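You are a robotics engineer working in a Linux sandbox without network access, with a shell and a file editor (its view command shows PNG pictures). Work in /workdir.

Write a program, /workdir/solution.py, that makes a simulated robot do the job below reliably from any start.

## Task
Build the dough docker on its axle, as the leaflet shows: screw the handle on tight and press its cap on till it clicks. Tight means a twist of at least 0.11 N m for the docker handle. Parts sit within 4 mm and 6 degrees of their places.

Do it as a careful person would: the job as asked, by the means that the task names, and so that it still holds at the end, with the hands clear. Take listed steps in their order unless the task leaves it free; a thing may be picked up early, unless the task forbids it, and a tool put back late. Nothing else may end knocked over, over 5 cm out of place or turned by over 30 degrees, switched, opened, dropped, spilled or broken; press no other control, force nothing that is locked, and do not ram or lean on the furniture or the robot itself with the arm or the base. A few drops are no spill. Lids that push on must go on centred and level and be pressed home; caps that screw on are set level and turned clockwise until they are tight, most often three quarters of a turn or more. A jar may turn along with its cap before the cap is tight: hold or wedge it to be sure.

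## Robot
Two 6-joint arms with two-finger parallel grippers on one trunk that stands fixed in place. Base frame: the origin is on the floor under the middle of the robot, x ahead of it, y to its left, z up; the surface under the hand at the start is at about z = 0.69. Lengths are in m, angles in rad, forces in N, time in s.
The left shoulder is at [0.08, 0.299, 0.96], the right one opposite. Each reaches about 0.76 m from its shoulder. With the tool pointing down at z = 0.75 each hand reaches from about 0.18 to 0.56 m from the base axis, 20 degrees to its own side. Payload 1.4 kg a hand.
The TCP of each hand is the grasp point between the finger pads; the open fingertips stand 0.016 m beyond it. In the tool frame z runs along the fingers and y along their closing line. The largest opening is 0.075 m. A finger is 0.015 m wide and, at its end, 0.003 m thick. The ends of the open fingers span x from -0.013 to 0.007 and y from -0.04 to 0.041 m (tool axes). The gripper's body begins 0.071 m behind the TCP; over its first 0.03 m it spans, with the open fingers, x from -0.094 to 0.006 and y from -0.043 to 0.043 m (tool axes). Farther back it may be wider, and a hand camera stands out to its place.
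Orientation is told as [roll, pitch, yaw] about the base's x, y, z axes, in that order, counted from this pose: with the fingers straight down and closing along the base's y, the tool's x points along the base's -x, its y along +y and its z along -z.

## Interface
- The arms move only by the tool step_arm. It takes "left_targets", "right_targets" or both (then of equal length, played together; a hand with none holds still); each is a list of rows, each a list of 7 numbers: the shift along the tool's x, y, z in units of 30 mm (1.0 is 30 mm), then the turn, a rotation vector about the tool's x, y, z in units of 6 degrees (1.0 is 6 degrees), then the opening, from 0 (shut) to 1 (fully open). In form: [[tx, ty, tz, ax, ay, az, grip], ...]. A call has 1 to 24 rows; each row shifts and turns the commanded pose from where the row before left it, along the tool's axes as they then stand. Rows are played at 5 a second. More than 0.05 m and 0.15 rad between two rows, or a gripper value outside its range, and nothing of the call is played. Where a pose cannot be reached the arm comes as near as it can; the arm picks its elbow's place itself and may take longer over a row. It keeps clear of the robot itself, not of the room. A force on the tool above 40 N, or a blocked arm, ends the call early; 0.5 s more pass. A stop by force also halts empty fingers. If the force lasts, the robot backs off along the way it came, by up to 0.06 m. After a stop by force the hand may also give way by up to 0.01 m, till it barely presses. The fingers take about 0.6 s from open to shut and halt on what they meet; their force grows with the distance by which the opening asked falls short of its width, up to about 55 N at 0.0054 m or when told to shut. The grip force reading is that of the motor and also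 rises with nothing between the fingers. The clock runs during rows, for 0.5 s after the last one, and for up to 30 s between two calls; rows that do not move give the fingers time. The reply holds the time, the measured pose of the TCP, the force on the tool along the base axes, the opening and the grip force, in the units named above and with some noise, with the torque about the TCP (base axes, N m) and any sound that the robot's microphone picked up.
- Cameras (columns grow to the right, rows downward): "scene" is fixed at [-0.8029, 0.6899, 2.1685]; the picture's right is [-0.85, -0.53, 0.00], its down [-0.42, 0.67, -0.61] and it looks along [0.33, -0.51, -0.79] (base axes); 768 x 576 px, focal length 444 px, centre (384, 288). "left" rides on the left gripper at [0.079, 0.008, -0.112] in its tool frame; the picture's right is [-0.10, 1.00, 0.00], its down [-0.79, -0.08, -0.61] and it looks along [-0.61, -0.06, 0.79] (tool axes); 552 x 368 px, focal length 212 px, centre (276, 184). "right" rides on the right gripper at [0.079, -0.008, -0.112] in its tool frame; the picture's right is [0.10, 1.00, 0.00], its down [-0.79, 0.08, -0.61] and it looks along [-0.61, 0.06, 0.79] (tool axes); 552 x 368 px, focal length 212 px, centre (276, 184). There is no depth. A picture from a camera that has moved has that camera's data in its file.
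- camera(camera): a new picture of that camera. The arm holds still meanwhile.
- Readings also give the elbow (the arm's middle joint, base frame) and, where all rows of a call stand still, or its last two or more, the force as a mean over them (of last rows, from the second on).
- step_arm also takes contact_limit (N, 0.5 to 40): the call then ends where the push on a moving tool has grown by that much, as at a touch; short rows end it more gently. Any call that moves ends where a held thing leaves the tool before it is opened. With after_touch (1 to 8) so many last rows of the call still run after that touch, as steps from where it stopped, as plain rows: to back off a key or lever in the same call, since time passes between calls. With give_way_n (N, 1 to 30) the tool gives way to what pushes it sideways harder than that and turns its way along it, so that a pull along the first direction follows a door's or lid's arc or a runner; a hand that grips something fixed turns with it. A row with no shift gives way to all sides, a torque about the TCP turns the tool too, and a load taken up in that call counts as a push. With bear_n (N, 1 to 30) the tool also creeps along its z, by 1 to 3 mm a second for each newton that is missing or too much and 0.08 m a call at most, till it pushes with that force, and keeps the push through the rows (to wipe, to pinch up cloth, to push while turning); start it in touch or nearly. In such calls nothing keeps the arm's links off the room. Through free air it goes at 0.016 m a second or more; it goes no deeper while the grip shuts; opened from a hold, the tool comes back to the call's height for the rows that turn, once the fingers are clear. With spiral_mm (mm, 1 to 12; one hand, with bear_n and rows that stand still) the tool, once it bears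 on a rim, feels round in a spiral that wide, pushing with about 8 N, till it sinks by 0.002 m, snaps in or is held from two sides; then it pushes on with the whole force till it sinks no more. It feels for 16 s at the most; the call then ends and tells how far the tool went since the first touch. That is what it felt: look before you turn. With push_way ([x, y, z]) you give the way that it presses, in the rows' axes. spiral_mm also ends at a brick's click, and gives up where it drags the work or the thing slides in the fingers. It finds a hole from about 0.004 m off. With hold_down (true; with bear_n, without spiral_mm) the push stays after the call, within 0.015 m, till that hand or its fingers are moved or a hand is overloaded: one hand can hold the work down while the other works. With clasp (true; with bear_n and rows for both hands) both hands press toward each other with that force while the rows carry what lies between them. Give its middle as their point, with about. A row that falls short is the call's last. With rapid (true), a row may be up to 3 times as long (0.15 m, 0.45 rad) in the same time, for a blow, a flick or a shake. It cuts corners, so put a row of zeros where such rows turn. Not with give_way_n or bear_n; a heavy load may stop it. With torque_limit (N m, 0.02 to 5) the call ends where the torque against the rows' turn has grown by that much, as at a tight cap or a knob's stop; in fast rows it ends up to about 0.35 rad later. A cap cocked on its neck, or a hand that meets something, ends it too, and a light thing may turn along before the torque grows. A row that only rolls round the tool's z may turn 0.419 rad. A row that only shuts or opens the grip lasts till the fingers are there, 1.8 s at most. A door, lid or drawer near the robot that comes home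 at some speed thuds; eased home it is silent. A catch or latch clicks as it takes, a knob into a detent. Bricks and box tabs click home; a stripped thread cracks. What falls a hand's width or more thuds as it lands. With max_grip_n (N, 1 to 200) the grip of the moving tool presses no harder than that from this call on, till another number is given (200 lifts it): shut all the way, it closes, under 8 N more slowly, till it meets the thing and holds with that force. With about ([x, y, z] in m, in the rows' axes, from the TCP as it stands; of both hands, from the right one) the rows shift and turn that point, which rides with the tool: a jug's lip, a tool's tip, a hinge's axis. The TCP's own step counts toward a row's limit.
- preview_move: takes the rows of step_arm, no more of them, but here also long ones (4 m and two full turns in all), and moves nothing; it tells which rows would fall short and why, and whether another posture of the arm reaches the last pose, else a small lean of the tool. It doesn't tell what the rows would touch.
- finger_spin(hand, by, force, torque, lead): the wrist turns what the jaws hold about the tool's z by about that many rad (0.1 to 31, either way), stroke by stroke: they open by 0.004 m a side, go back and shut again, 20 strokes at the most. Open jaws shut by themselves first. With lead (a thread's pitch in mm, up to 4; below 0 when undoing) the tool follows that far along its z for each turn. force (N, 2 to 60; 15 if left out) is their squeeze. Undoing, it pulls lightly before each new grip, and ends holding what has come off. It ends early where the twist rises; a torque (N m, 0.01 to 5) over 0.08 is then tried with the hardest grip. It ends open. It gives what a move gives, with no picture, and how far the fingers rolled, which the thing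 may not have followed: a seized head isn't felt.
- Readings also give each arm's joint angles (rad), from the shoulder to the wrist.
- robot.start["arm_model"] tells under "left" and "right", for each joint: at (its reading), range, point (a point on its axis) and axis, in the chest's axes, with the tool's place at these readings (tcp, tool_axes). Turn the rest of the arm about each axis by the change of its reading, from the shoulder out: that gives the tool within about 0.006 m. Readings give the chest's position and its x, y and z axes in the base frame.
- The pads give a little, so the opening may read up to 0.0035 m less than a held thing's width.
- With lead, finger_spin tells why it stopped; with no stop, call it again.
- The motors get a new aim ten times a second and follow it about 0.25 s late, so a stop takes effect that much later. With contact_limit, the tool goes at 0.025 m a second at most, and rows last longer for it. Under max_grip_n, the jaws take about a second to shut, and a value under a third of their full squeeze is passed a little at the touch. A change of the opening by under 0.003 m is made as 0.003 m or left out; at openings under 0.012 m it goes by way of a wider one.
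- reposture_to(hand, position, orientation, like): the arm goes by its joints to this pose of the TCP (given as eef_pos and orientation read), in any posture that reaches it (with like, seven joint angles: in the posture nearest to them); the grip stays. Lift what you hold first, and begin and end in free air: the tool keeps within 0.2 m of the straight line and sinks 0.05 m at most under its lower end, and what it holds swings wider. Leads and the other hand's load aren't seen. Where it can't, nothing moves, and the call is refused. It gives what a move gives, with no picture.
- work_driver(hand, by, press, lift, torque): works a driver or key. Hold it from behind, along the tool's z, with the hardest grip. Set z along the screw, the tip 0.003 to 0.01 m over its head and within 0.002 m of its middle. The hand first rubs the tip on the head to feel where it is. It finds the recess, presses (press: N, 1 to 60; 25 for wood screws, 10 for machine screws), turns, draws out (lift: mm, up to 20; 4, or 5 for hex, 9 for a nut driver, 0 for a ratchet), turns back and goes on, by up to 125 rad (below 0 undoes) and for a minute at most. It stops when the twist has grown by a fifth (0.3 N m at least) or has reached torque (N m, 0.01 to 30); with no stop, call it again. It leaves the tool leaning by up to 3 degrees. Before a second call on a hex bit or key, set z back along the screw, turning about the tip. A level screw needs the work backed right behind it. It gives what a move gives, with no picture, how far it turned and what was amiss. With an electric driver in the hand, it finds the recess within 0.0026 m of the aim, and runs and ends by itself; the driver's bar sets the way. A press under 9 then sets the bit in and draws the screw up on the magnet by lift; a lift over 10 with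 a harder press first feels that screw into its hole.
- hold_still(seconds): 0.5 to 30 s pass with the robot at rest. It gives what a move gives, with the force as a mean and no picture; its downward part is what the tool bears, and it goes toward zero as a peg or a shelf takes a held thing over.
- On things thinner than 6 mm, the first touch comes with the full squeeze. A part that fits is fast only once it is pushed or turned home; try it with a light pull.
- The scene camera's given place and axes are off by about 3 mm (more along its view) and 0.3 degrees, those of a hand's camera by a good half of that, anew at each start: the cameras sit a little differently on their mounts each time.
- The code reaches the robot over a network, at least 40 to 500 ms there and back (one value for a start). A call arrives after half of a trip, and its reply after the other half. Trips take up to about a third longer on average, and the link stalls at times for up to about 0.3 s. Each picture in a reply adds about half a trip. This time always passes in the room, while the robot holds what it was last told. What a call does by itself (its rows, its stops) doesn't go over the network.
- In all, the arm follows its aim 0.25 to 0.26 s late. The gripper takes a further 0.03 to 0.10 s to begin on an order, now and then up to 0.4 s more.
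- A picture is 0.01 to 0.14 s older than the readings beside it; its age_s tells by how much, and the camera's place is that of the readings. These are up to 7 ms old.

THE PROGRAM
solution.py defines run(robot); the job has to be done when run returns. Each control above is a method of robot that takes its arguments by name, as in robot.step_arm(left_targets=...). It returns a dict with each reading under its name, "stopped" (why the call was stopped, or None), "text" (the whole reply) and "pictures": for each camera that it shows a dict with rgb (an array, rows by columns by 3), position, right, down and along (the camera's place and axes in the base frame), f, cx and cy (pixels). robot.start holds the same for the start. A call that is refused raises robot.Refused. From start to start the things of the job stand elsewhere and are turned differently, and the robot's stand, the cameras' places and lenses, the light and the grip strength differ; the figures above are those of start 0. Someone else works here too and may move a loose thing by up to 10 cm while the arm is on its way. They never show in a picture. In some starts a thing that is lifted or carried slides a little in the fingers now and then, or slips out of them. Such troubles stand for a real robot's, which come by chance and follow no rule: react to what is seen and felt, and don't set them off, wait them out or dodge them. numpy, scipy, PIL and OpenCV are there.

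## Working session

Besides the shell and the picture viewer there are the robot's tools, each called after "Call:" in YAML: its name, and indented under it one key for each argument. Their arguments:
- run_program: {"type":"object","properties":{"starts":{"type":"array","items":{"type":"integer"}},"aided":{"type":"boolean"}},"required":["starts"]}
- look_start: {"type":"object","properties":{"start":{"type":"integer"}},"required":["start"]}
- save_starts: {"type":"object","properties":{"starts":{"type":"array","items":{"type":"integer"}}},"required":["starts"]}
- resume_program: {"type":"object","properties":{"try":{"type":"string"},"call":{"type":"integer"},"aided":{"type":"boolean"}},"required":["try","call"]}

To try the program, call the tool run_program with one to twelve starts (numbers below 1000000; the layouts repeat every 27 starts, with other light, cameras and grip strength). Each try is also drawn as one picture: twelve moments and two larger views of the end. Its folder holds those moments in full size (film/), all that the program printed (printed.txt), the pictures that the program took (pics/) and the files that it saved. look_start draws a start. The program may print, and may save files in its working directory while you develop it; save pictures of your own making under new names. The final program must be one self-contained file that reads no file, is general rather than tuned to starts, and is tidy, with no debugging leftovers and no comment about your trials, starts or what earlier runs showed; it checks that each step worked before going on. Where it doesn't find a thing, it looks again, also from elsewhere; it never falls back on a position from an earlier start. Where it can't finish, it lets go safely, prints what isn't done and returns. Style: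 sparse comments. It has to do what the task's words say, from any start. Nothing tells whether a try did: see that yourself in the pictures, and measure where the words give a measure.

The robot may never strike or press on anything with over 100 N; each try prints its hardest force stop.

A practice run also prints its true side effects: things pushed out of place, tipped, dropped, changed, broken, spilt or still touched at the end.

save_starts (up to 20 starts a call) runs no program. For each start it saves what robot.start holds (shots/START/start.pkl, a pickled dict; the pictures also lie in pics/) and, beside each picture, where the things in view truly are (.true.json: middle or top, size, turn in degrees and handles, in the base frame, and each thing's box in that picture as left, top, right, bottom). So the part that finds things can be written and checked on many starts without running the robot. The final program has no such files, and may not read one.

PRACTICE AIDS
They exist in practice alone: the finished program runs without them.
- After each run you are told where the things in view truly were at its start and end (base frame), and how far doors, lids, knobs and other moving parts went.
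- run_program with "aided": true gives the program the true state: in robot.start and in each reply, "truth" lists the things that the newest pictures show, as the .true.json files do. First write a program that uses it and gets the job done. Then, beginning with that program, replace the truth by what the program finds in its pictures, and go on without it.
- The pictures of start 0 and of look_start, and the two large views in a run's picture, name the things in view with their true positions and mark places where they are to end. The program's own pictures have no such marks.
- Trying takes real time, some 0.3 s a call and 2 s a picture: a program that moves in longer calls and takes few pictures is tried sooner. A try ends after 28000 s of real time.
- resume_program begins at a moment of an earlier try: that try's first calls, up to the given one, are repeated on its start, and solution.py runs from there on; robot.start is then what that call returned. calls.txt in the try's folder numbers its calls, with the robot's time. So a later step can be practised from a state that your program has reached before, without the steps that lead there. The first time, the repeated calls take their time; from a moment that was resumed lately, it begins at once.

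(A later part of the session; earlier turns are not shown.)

View /workdir/runs/052_start2029/film.png

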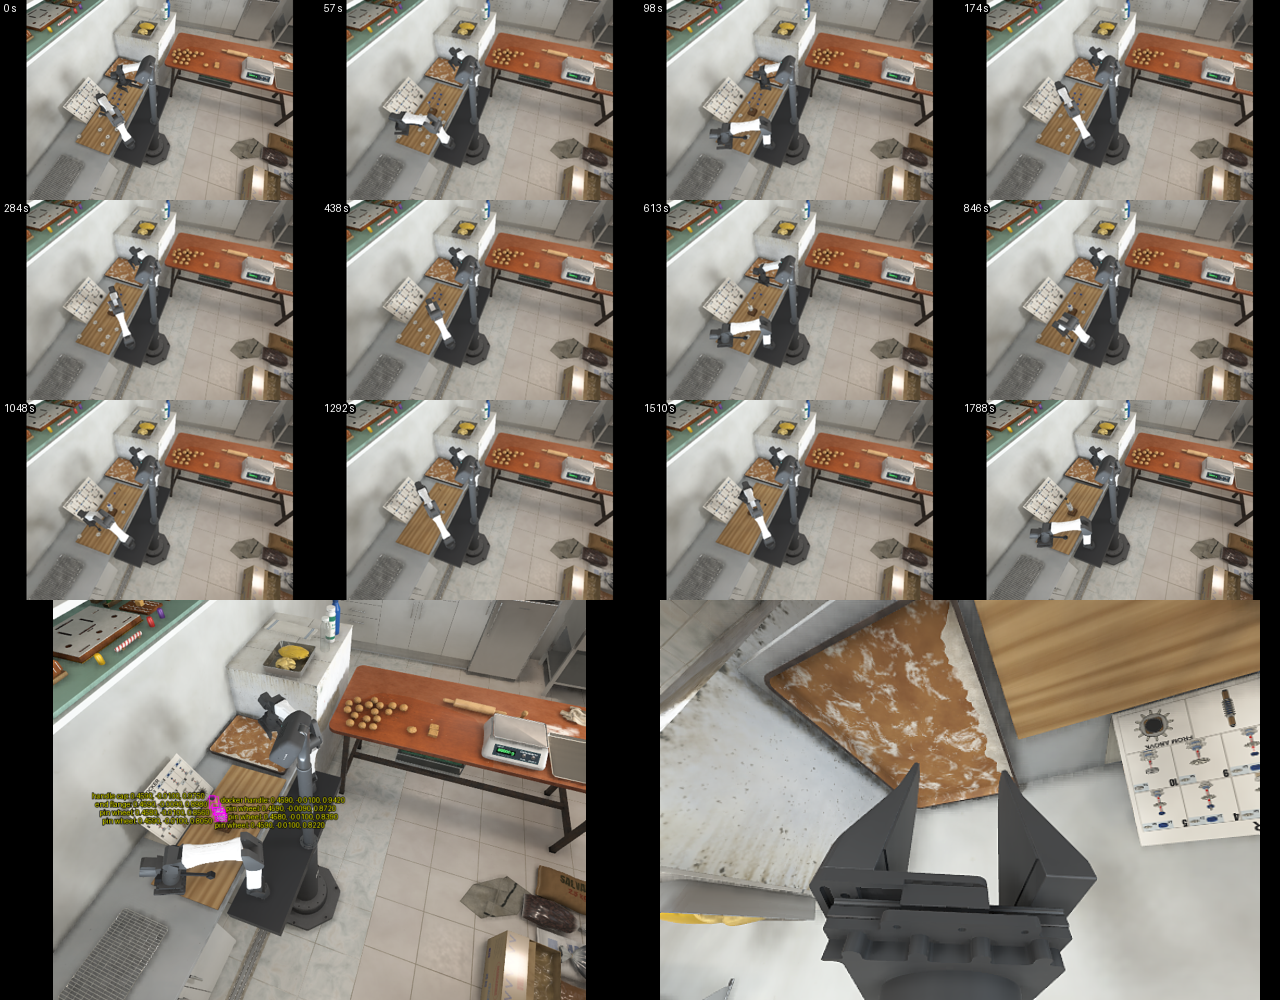

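Call:
run_program:
  starts: [2038,2039,2040,2041,2042,2043,2044,2045]

```text
start 2038: the program ran to its end; ended at 2361 s after 951 calls; force stops 0; side effects: none; picture: runs/053_start2038/film.png
truly, at the start (base frame, m): end flange middle [0.404, 0.125, 0.706], turned -90.0 degrees; pin wheel middle [0.532, 0.206, 0.706], turned 124.0 degrees; spacer ring middle [0.619, -0.02, 0.706], turned -56.0 degrees; pin wheel middle [0.624, 0.473, 0.706], turned 89.0 degrees; spacer ring middle [0.609, -0.09, 0.706], turned -22.0 degrees; pin wheel middle [0.429, 0.209, 0.706], turned 79.0 degrees; spacer ring middle [0.624, -0.16, 0.706], turned 12.0 degrees; pin wheel middle [0.34, 0.202, 0.706], turned -85.0 degrees; spacer ring middle [0.488, 0.006, 0.706], turned 31.0 degrees; pin wheel middle [0.528, 0.327, 0.706], turned 63.0 degrees; spacer ring middle [0.529, -0.1, 0.706], turned 80.0 degrees; pin wheel middle [0.506, 0.458, 0.706], turned -22.0 degrees; spacer ring middle [0.544, -0.17, 0.706], turned 114.0 degrees; pin wheel middle [0.432, 0.341, 0.706], turned -31.0 degrees; end flange middle [0.404, 0.045, 0.706], turned 148.0 degrees; docker handle middle [0.584, -0.235, 0.737], turned -90.0 degrees
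truly, at the end (base frame, m): pin wheel middle [0.509, 0.09, 0.788], turned 93.0 degrees; pin wheel middle [0.509, 0.09, 0.889], turned 34.0 degrees; pin wheel middle [0.509, 0.09, 0.822], turned -123.0 degrees; pin wheel middle [0.509, 0.09, 0.839], turned 29.0 degrees; pin wheel middle [0.509, 0.09, 0.872], turned -91.0 degrees; pin wheel middle [0.509, 0.09, 0.856], turned -85.0 degrees; end flange middle [0.509, 0.09, 0.898], turned 137.0 degrees; docker handle middle [0.509, 0.09, 0.942], turned 20.0 degrees; handle cap middle [0.509, 0.09, 0.975], turned -52.0 degrees
The docker is built.

start 2039: the program ran to its end; ended at 2039 s after 931 calls; force stops 0; side effects: none; picture: runs/053_start2039/film.png
truly, at the start (base frame, m): end flange middle [0.354, 0.075, 0.706], turned -90.0 degrees; pin wheel middle [0.592, 0.155, 0.706], turned 102.0 degrees; spacer ring middle [0.569, -0.07, 0.706], turned -56.0 degrees; pin wheel middle [0.363, 0.262, 0.706], turned 12.0 degrees; spacer ring middle [0.559, -0.14, 0.706], turned -22.0 degrees; pin wheel middle [0.536, 0.375, 0.706], turned 44.0 degrees; spacer ring middle [0.574, -0.21, 0.706], turned 12.0 degrees; pin wheel middle [0.446, 0.17, 0.706], turned 104.0 degrees; spacer ring middle [0.469, -0.097, 0.706], turned 41.0 degrees; pin wheel middle [0.484, 0.265, 0.706], turned 63.0 degrees; spacer ring middle [0.479, -0.15, 0.706], turned 80.0 degrees; pin wheel middle [0.564, 0.243, 0.706], turned -88.0 degrees; spacer ring middle [0.494, -0.22, 0.706], turned 114.0 degrees; pin wheel middle [0.361, 0.158, 0.706], turned -108.0 degrees; end flange middle [0.354, -0.005, 0.706], turned 148.0 degrees; docker handle middle [0.534, -0.285, 0.737], turned -90.0 degrees
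truly, at the end (base frame, m): pin wheel middle [0.459, 0.04, 0.822], turned 60.0 degrees; pin wheel middle [0.459, 0.04, 0.889], turned -61.0 degrees; pin wheel middle [0.459, 0.04, 0.872], turned 1.0 degrees; pin wheel middle [0.459, 0.04, 0.788], turned 81.0 degrees; pin wheel middle [0.459, 0.04, 0.839], turned 27.0 degrees; pin wheel middle [0.459, 0.04, 0.855], turned -123.0 degrees; pin wheel middle [0.459, 0.04, 0.805], turned -125.0 degrees; end flange middle [0.459, 0.04, 0.898], turned 149.0 degrees; docker handle middle [0.459, 0.04, 0.942], turned 11.0 degrees; handle cap middle [0.459, 0.04, 0.975], turned -12.0 degrees
The docker is built.

start 2040: the program ran to its end; ended at 1903 s after 874 calls; force stops 0; side effects: none; picture: runs/053_start2040/film.png
truly, at the start (base frame, m): end flange middle [0.354, 0.125, 0.706], turned -90.0 degrees; pin wheel middle [0.636, 0.397, 0.706], turned 9.0 degrees; spacer ring middle [0.569, -0.02, 0.706], turned -56.0 degrees; pin wheel middle [0.351, 0.243, 0.706], turned 111.0 degrees; spacer ring middle [0.559, -0.09, 0.706], turned -22.0 degrees; pin wheel middle [0.38, 0.384, 0.706], turned -99.0 degrees; spacer ring middle [0.574, -0.16, 0.706], turned 12.0 degrees; pin wheel middle [0.593, 0.175, 0.706], turned 106.0 degrees; spacer ring middle [0.525, 0.028, 0.706], turned 57.0 degrees; pin wheel middle [0.47, 0.28, 0.706], turned 93.0 degrees; spacer ring middle [0.479, -0.1, 0.706], turned 80.0 degrees; pin wheel middle [0.588, 0.302, 0.706], turned 161.0 degrees; spacer ring middle [0.494, -0.17, 0.706], turned 114.0 degrees; pin wheel middle [0.474, 0.497, 0.706], turned 144.0 degrees; end flange middle [0.354, 0.045, 0.706], turned 148.0 degrees; docker handle middle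 [0.534, -0.235, 0.737], turned -90.0 degrees
truly, at the end (base frame, m): end flange middle [0.459, 0.09, 0.779], turned -104.0 degrees; pin wheel middle [0.459, 0.09, 0.872], turned -57.0 degrees; pin wheel middle [0.459, 0.09, 0.805], turned 62.0 degrees; pin wheel middle [0.459, 0.09, 0.856], turned -148.0 degrees; pin wheel middle [0.459, 0.09, 0.788], turned 56.0 degrees; pin wheel middle [0.459, 0.09, 0.822], turned 61.0 degrees; pin wheel middle [0.459, 0.09, 0.839], turned 121.0 degrees; pin wheel middle [0.459, 0.089, 0.889], turned 65.0 degrees; end flange middle [0.459, 0.089, 0.898], turned 146.0 degrees; docker handle middle [0.459, 0.09, 0.942], turned 17.0 degrees; handle cap middle [0.459, 0.09, 0.975], turned -165.0 degrees
The docker is built.

start 2041: the program ran to its end; ended at 2037 s after 838 calls; force stops 0; side effects: none; picture: runs/053_start2041/film.png
truly, at the start (base frame, m): end flange middle [0.354, 0.125, 0.706], turned -90.0 degrees; pin wheel middle [0.604, 0.265, 0.706], turned -44.0 degrees; spacer ring middle [0.569, -0.02, 0.706], turned -56.0 degrees; pin wheel middle [0.572, 0.371, 0.706], turned -99.0 degrees; spacer ring middle [0.559, -0.09, 0.706], turned -22.0 degrees; pin wheel middle [0.642, 0.455, 0.706], turned -68.0 degrees; spacer ring middle [0.574, -0.16, 0.706], turned 12.0 degrees; pin wheel middle [0.424, 0.192, 0.706], turned 73.0 degrees; spacer ring middle [0.451, 0.016, 0.706], turned -29.0 degrees; pin wheel middle [0.484, 0.315, 0.706], turned 63.0 degrees; spacer ring middle [0.479, -0.1, 0.706], turned 80.0 degrees; pin wheel middle [0.344, 0.376, 0.706], turned -168.0 degrees; spacer ring middle [0.494, -0.17, 0.706], turned 114.0 degrees; pin wheel middle [0.376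, 0.289, 0.706], turned 113.0 degrees; end flange middle [0.354, 0.045, 0.706], turned 148.0 degrees; docker handle middle [0.534, -0.235, 0.737], turned -90.0 degrees
truly, at the end (base frame, m): end flange middle [0.459, 0.09, 0.779], turned -103.0 degrees; pin wheel middle [0.459, 0.09, 0.839], turned -94.0 degrees; pin wheel middle [0.459, 0.09, 0.856], turned -147.0 degrees; pin wheel middle [0.459, 0.09, 0.889], turned -122.0 degrees; pin wheel middle [0.459, 0.09, 0.788], turned 52.0 degrees; pin wheel middle [0.459, 0.09, 0.822], turned 35.0 degrees; pin wheel middle [0.459, 0.09, 0.872], turned 90.0 degrees; pin wheel middle [0.459, 0.09, 0.805], turned 53.0 degrees; end flange middle [0.459, 0.09, 0.898], turned 136.0 degrees; docker handle middle [0.459, 0.09, 0.942], turned 17.0 degrees; handle cap middle [0.459, 0.09, 0.975], turned -108.0 degrees
The docker is built.

start 2042: the program ran to its end; ended at 2148 s after 988 calls; force stops 0; side effects: none; picture: runs/053_start2042/film.png
truly, at the start (base frame, m): end flange middle [0.354, 0.125, 0.706], turned -90.0 degrees; pin wheel middle [0.604, 0.193, 0.706], turned 45.0 degrees; spacer ring middle [0.569, -0.02, 0.706], turned -56.0 degrees; pin wheel middle [0.585, 0.333, 0.706], turned -59.0 degrees; spacer ring middle [0.559, -0.09, 0.706], turned -22.0 degrees; pin wheel middle [0.481, 0.404, 0.706], turned 92.0 degrees; spacer ring middle [0.574, -0.16, 0.706], turned 12.0 degrees; pin wheel middle [0.486, 0.187, 0.706], turned -177.0 degrees; spacer ring middle [0.53, 0.088, 0.706], turned -18.0 degrees; pin wheel middle [0.484, 0.315, 0.706], turned 63.0 degrees; spacer ring middle [0.479, -0.1, 0.706], turned 80.0 degrees; pin wheel middle [0.365, 0.403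, 0.706], turned -44.0 degrees; spacer ring middle [0.494, -0.17, 0.706], turned 114.0 degrees; pin wheel middle [0.299, 0.22, 0.706], turned -75.0 degrees; end flange middle [0.354, 0.045, 0.706], turned 148.0 degrees; docker handle middle [0.534, -0.235, 0.737], turned -90.0 degrees
truly, at the end (base frame, m): end flange middle [0.459, 0.09, 0.779], turned -104.0 degrees; pin wheel middle [0.459, 0.09, 0.805], turned 1.0 degrees; pin wheel middle [0.459, 0.09, 0.856], turned -123.0 degrees; pin wheel middle [0.459, 0.09, 0.872], turned 31.0 degrees; pin wheel middle [0.459, 0.09, 0.788], turned -176.0 degrees; pin wheel middle [0.459, 0.09, 0.822], turned 41.0 degrees; pin wheel middle [0.459, 0.09, 0.889], turned -124.0 degrees; pin wheel middle [0.459, 0.09, 0.839], turned -91.0 degrees; end flange middle [0.459, 0.09, 0.898], turned 142.0 degrees; docker handle middle [0.459, 0.09, 0.942], turned 18.0 degrees; handle cap middle [0.459, 0.09, 0.975], turned 36.0 degrees
The docker is built.

start 2043: the program ran to its end; ended at 1920 s after 784 calls; force stops 0; side effects: none; picture: runs/053_start2043/film.png
truly, at the start (base frame, m): end flange middle [0.304, 0.175, 0.706], turned -90.0 degrees; pin wheel middle [0.592, 0.445, 0.706], turned 94.0 degrees; spacer ring middle [0.519, 0.03, 0.706], turned -56.0 degrees; pin wheel middle [0.524, 0.273, 0.706], turned 173.0 degrees; spacer ring middle [0.509, -0.04, 0.706], turned -22.0 degrees; pin wheel middle [0.431, 0.496, 0.706], turned 75.0 degrees; spacer ring middle [0.524, -0.11, 0.706], turned 12.0 degrees; pin wheel middle [0.345, 0.269, 0.706], turned 26.0 degrees; spacer ring middle [0.443, 0.057, 0.706], turned 52.0 degrees; pin wheel middle [0.434, 0.365, 0.706],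 turned 63.0 degrees; spacer ring middle [0.429, -0.05, 0.706], turned 80.0 degrees; pin wheel middle [0.346, 0.469, 0.706], turned 114.0 degrees; spacer ring middle [0.444, -0.12, 0.706], turned 114.0 degrees; pin wheel middle [0.341, 0.375, 0.706], turned -106.0 degrees; end flange middle [0.304, 0.095, 0.706], turned 148.0 degrees; docker handle middle [0.484, -0.185, 0.737], turned -90.0 degrees
truly, at the end (base frame, m): end flange middle [0.409, 0.139, 0.779], turned -87.0 degrees; pin wheel middle [0.409, 0.14, 0.872], turned 33.0 degrees; pin wheel middle [0.409, 0.14, 0.805], turned 120.0 degrees; pin wheel middle [0.409, 0.14, 0.889], turned 0.0 degrees; pin wheel middle [0.409, 0.139, 0.788], turned -60.0 degrees; pin wheel middle [0.409, 0.14, 0.822], turned -2.0 degrees; pin wheel middle [0.409, 0.14, 0.856], turned 31.0 degrees; pin wheel middle [0.409, 0.14, 0.839], turned 150.0 degrees; end flange middle [0.409, 0.14, 0.898], turned 139.0 degrees; docker handle middle [0.409, 0.14, 0.942], turned 23.0 degrees; handle cap middle [0.409, 0.14, 0.975], turned -128.0 degrees; floured tray middle [0.498, -0.512, 0.707], turned -89.0 degrees; docker axle middle [0.409, 0.14, 0.81], turned -90.0 degrees
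The docker is built.

start 2044: the program ran to its end; ended at 1687 s after 849 calls; force stops 0; side effects: none; picture: runs/053_start2044/film.png
truly, at the start (base frame, m): end flange middle [0.254, 0.175, 0.706], turned -90.0 degrees; pin wheel middle [0.244, 0.34, 0.706], turned -160.0 degrees; spacer ring middle [0.469, 0.03, 0.706], turned -56.0 degrees; pin wheel middle [0.541, 0.414, 0.706], turned -45.0 degrees; spacer ring middle [0.459, -0.04, 0.706], turned -22.0 degrees; pin wheel middle [0.282, 0.426, 0.706], turned 117.0 degrees; spacer ring middle [0.474, -0.11, 0.706], turned 12.0 degrees; pin wheel middle [0.497, 0.209, 0.706], turned 12.0 degrees; spacer ring middle [0.407, -0.005, 0.706], turned -26.0 degrees; pin wheel middle [0.384, 0.365, 0.706], turned 63.0 degrees; spacer ring middle [0.379, -0.05, 0.706], turned 80.0 degrees; pin wheel middle [0.424, 0.472, 0.706], turned 60.0 degrees; spacer ring middle [0.394, -0.12, 0.706], turned 114.0 degrees; pin wheel middle [0.301, 0.538, 0.706], turned 10.0 degrees; end flange middle [0.254, 0.095, 0.706], turned 148.0 degrees; docker handle middle [0.434, -0.185, 0.737], turned -90.0 degrees
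truly, at the end (base frame, m): end flange middle [0.359, 0.14, 0.898], turned -64.0 degrees; pin wheel middle [0.359, 0.14, 0.889], turned -178.0 degrees; pin wheel middle [0.358, 0.14, 0.805], turned -95.0 degrees; pin wheel middle [0.359, 0.14, 0.872], turned 149.0 degrees; pin wheel middle [0.359, 0.14, 0.788], turned -27.0 degrees; pin wheel middle [0.359, 0.14, 0.839], turned 3.0 degrees; pin wheel middle [0.359, 0.14, 0.822], turned 3.0 degrees; pin wheel middle [0.359, 0.14, 0.855], turned -89.0 degrees; end flange middle [0.359, 0.139, 0.779], turned -161.0 degrees; docker handle middle [0.359, 0.139, 0.942], turned 17.0 degrees; handle cap middle [0.359, 0.139, 0.975], turned -164.0 degrees; floured tray middle [0.46, -0.506, 0.707], turned -87.0 degrees; docker axle middle [0.359, 0.139, 0.81], turned -90.0 degrees
The docker is built.

start 2045: the program ran to its end; ended at 1940 s after 883 calls; force stops 0; side effects: none; picture: runs/053_start2045/film.png
truly, at the start (base frame, m): end flange middle [0.304, 0.175, 0.706], turned -90.0 degrees; pin wheel middle [0.376, 0.24, 0.706], turned 0.0 degrees; spacer ring middle [0.519, 0.03, 0.706], turned -56.0 degrees; pin wheel middle [0.588, 0.433, 0.706], turned 20.0 degrees; spacer ring middle [0.509, -0.04, 0.706], turned -22.0 degrees; pin wheel middle [0.585, 0.514, 0.706], turned 170.0 degrees; spacer ring middle [0.524, -0.11, 0.706], turned 12.0 degrees; pin wheel middle [0.236, 0.251, 0.706], turned -90.0 degrees; spacer ring middle [0.396, 0.034, 0.706], turned -153.0 degrees; pin wheel middle [0.398, 0.377, 0.706], turned 166.0 degrees; spacer ring middle [0.429, -0.05, 0.706], turned 80.0 degrees; pin wheel middle [0.357, 0.54, 0.706], turned 56.0 degrees; spacer ring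 middle [0.444, -0.12, 0.706], turned 114.0 degrees; pin wheel middle [0.282, 0.376, 0.706], turned -42.0 degrees; end flange middle [0.304, 0.095, 0.706], turned 148.0 degrees; docker handle middle [0.484, -0.185, 0.737], turned -90.0 degrees
truly, at the end (base frame, m): end flange middle [0.409, 0.14, 0.779], turned -90.0 degrees; pin wheel middle [0.409, 0.14, 0.788], turned -32.0 degrees; pin wheel middle [0.409, 0.14, 0.822], turned -31.0 degrees; pin wheel middle [0.409, 0.14, 0.856], turned 88.0 degrees; pin wheel middle [0.409, 0.14, 0.872], turned -149.0 degrees; pin wheel middle [0.409, 0.14, 0.805], turned 117.0 degrees; pin wheel middle [0.409, 0.14, 0.839], turned -31.0 degrees; pin wheel middle [0.409, 0.14, 0.889], turned -32.0 degrees; end flange middle [0.409, 0.14, 0.898], turned 153.0 degrees; docker handle middle [0.409, 0.14, 0.942], turned 20.0 degrees; handle cap middle [0.409, 0.14, 0.975], turned -110.0 degrees; floured tray middle [0.496, -0.528, 0.707], turned -90.0 degrees; docker axle middle [0.409, 0.14, 0.81], turned -90.0 degrees
The docker is built.
```

```bash
cd /workdir; cmp solution.py dev/final_v13.py && echo same; grep -n "open(\|pickle\|truth\|note(\|#D\|import " solution.py; grep -n "#" solution.py | cut -c1-170; grep -n "print(" solution.py
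python3 - <<'E'
import glob,cv2,numpy as np
tiles=[]
for d in sorted(glob.glob('/workdir/runs/05[23]_start*')):
    fs=sorted(glob.glob(d+'/pics/*left.png'),key=lambda f:int(f.split('/')[-1].split('_')[0]))
    im=cv2.imread(fs[-1])[0:260,136:416].copy()
    cv2.putText(im,d[-4:],(5,20),0,0.7,(0,255,255),2); tiles.append(im)
cv2.imwrite('/tmp/v158.png',np.vstack([np.hstack(tiles[i:i+4]) for i in range(0,16,4)]))
E
ls runs/053_start2038; grep -il "slip\|left the tool\|thud" runs/05[23]_start*/*.txt
```

```text
same
2:import itertools
3:from collections import Counter
4:from contextlib import suppress
5:from copy import copy
6:from functools import cached_property
8:import cv2
9:import numpy as np
10:from scipy.spatial.transform import Rotation
12:# Height of the board's top, and half its depth and length.
14:# Heights of the block's top, the axle's collar, its shoulder and its tip.
75:    # A sliding joint trails its command by FRICTION and by STRAIN for each N m of load, give or take SCATTER.
340:                # Either joint may stick, so the hand is not lowered on the strength of an unchecked lift.
357:                # The shoulder's swing draws the point in; down to via the elbow makes up for that.
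632:# Outer radius, bore radius and thickness of the flat parts.
890:# Convex pieces from the top down, each with the weight of its outline.
1148:# Opening that the fingers read round each thing, and where it lies between them.
1152:# The worst fit of an outline that counts; the tip's would slide down the rod.
1156:# How far off the axis a thing rests on its rim.
1223:    # Each view: bearing, reach and height of the hand, then its turn and lean.
1307:            # A wide search may take the part's lower edge for its upper one, so a long shift counts against a fit.
1318:            # A held part lies midway between the fingers, which tells where they are before the camera.
1705:            # Level fingertips have no corner to catch in a bore.
1984:            # A handle that stays behind wedges the jaws apart.
2105:            print(f'Stopped: {trouble}.')
2106:    print('Not done: ' + ', '.join(job.todo) + '.' if job.todo else 'The docker is built.')
calls.txt
film
film.png
pics
printed.txt
solution.py
```

View /tmp/v158.png

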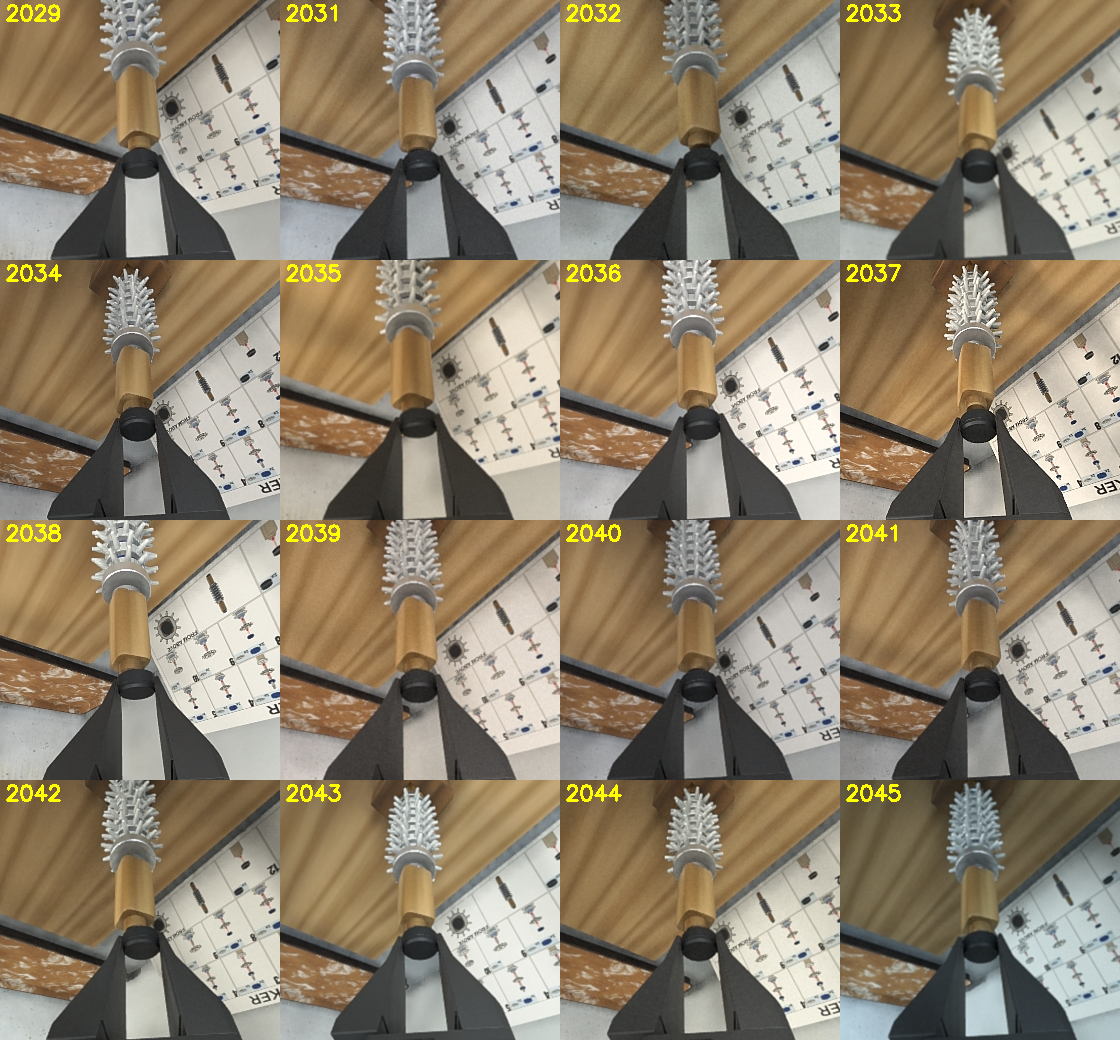

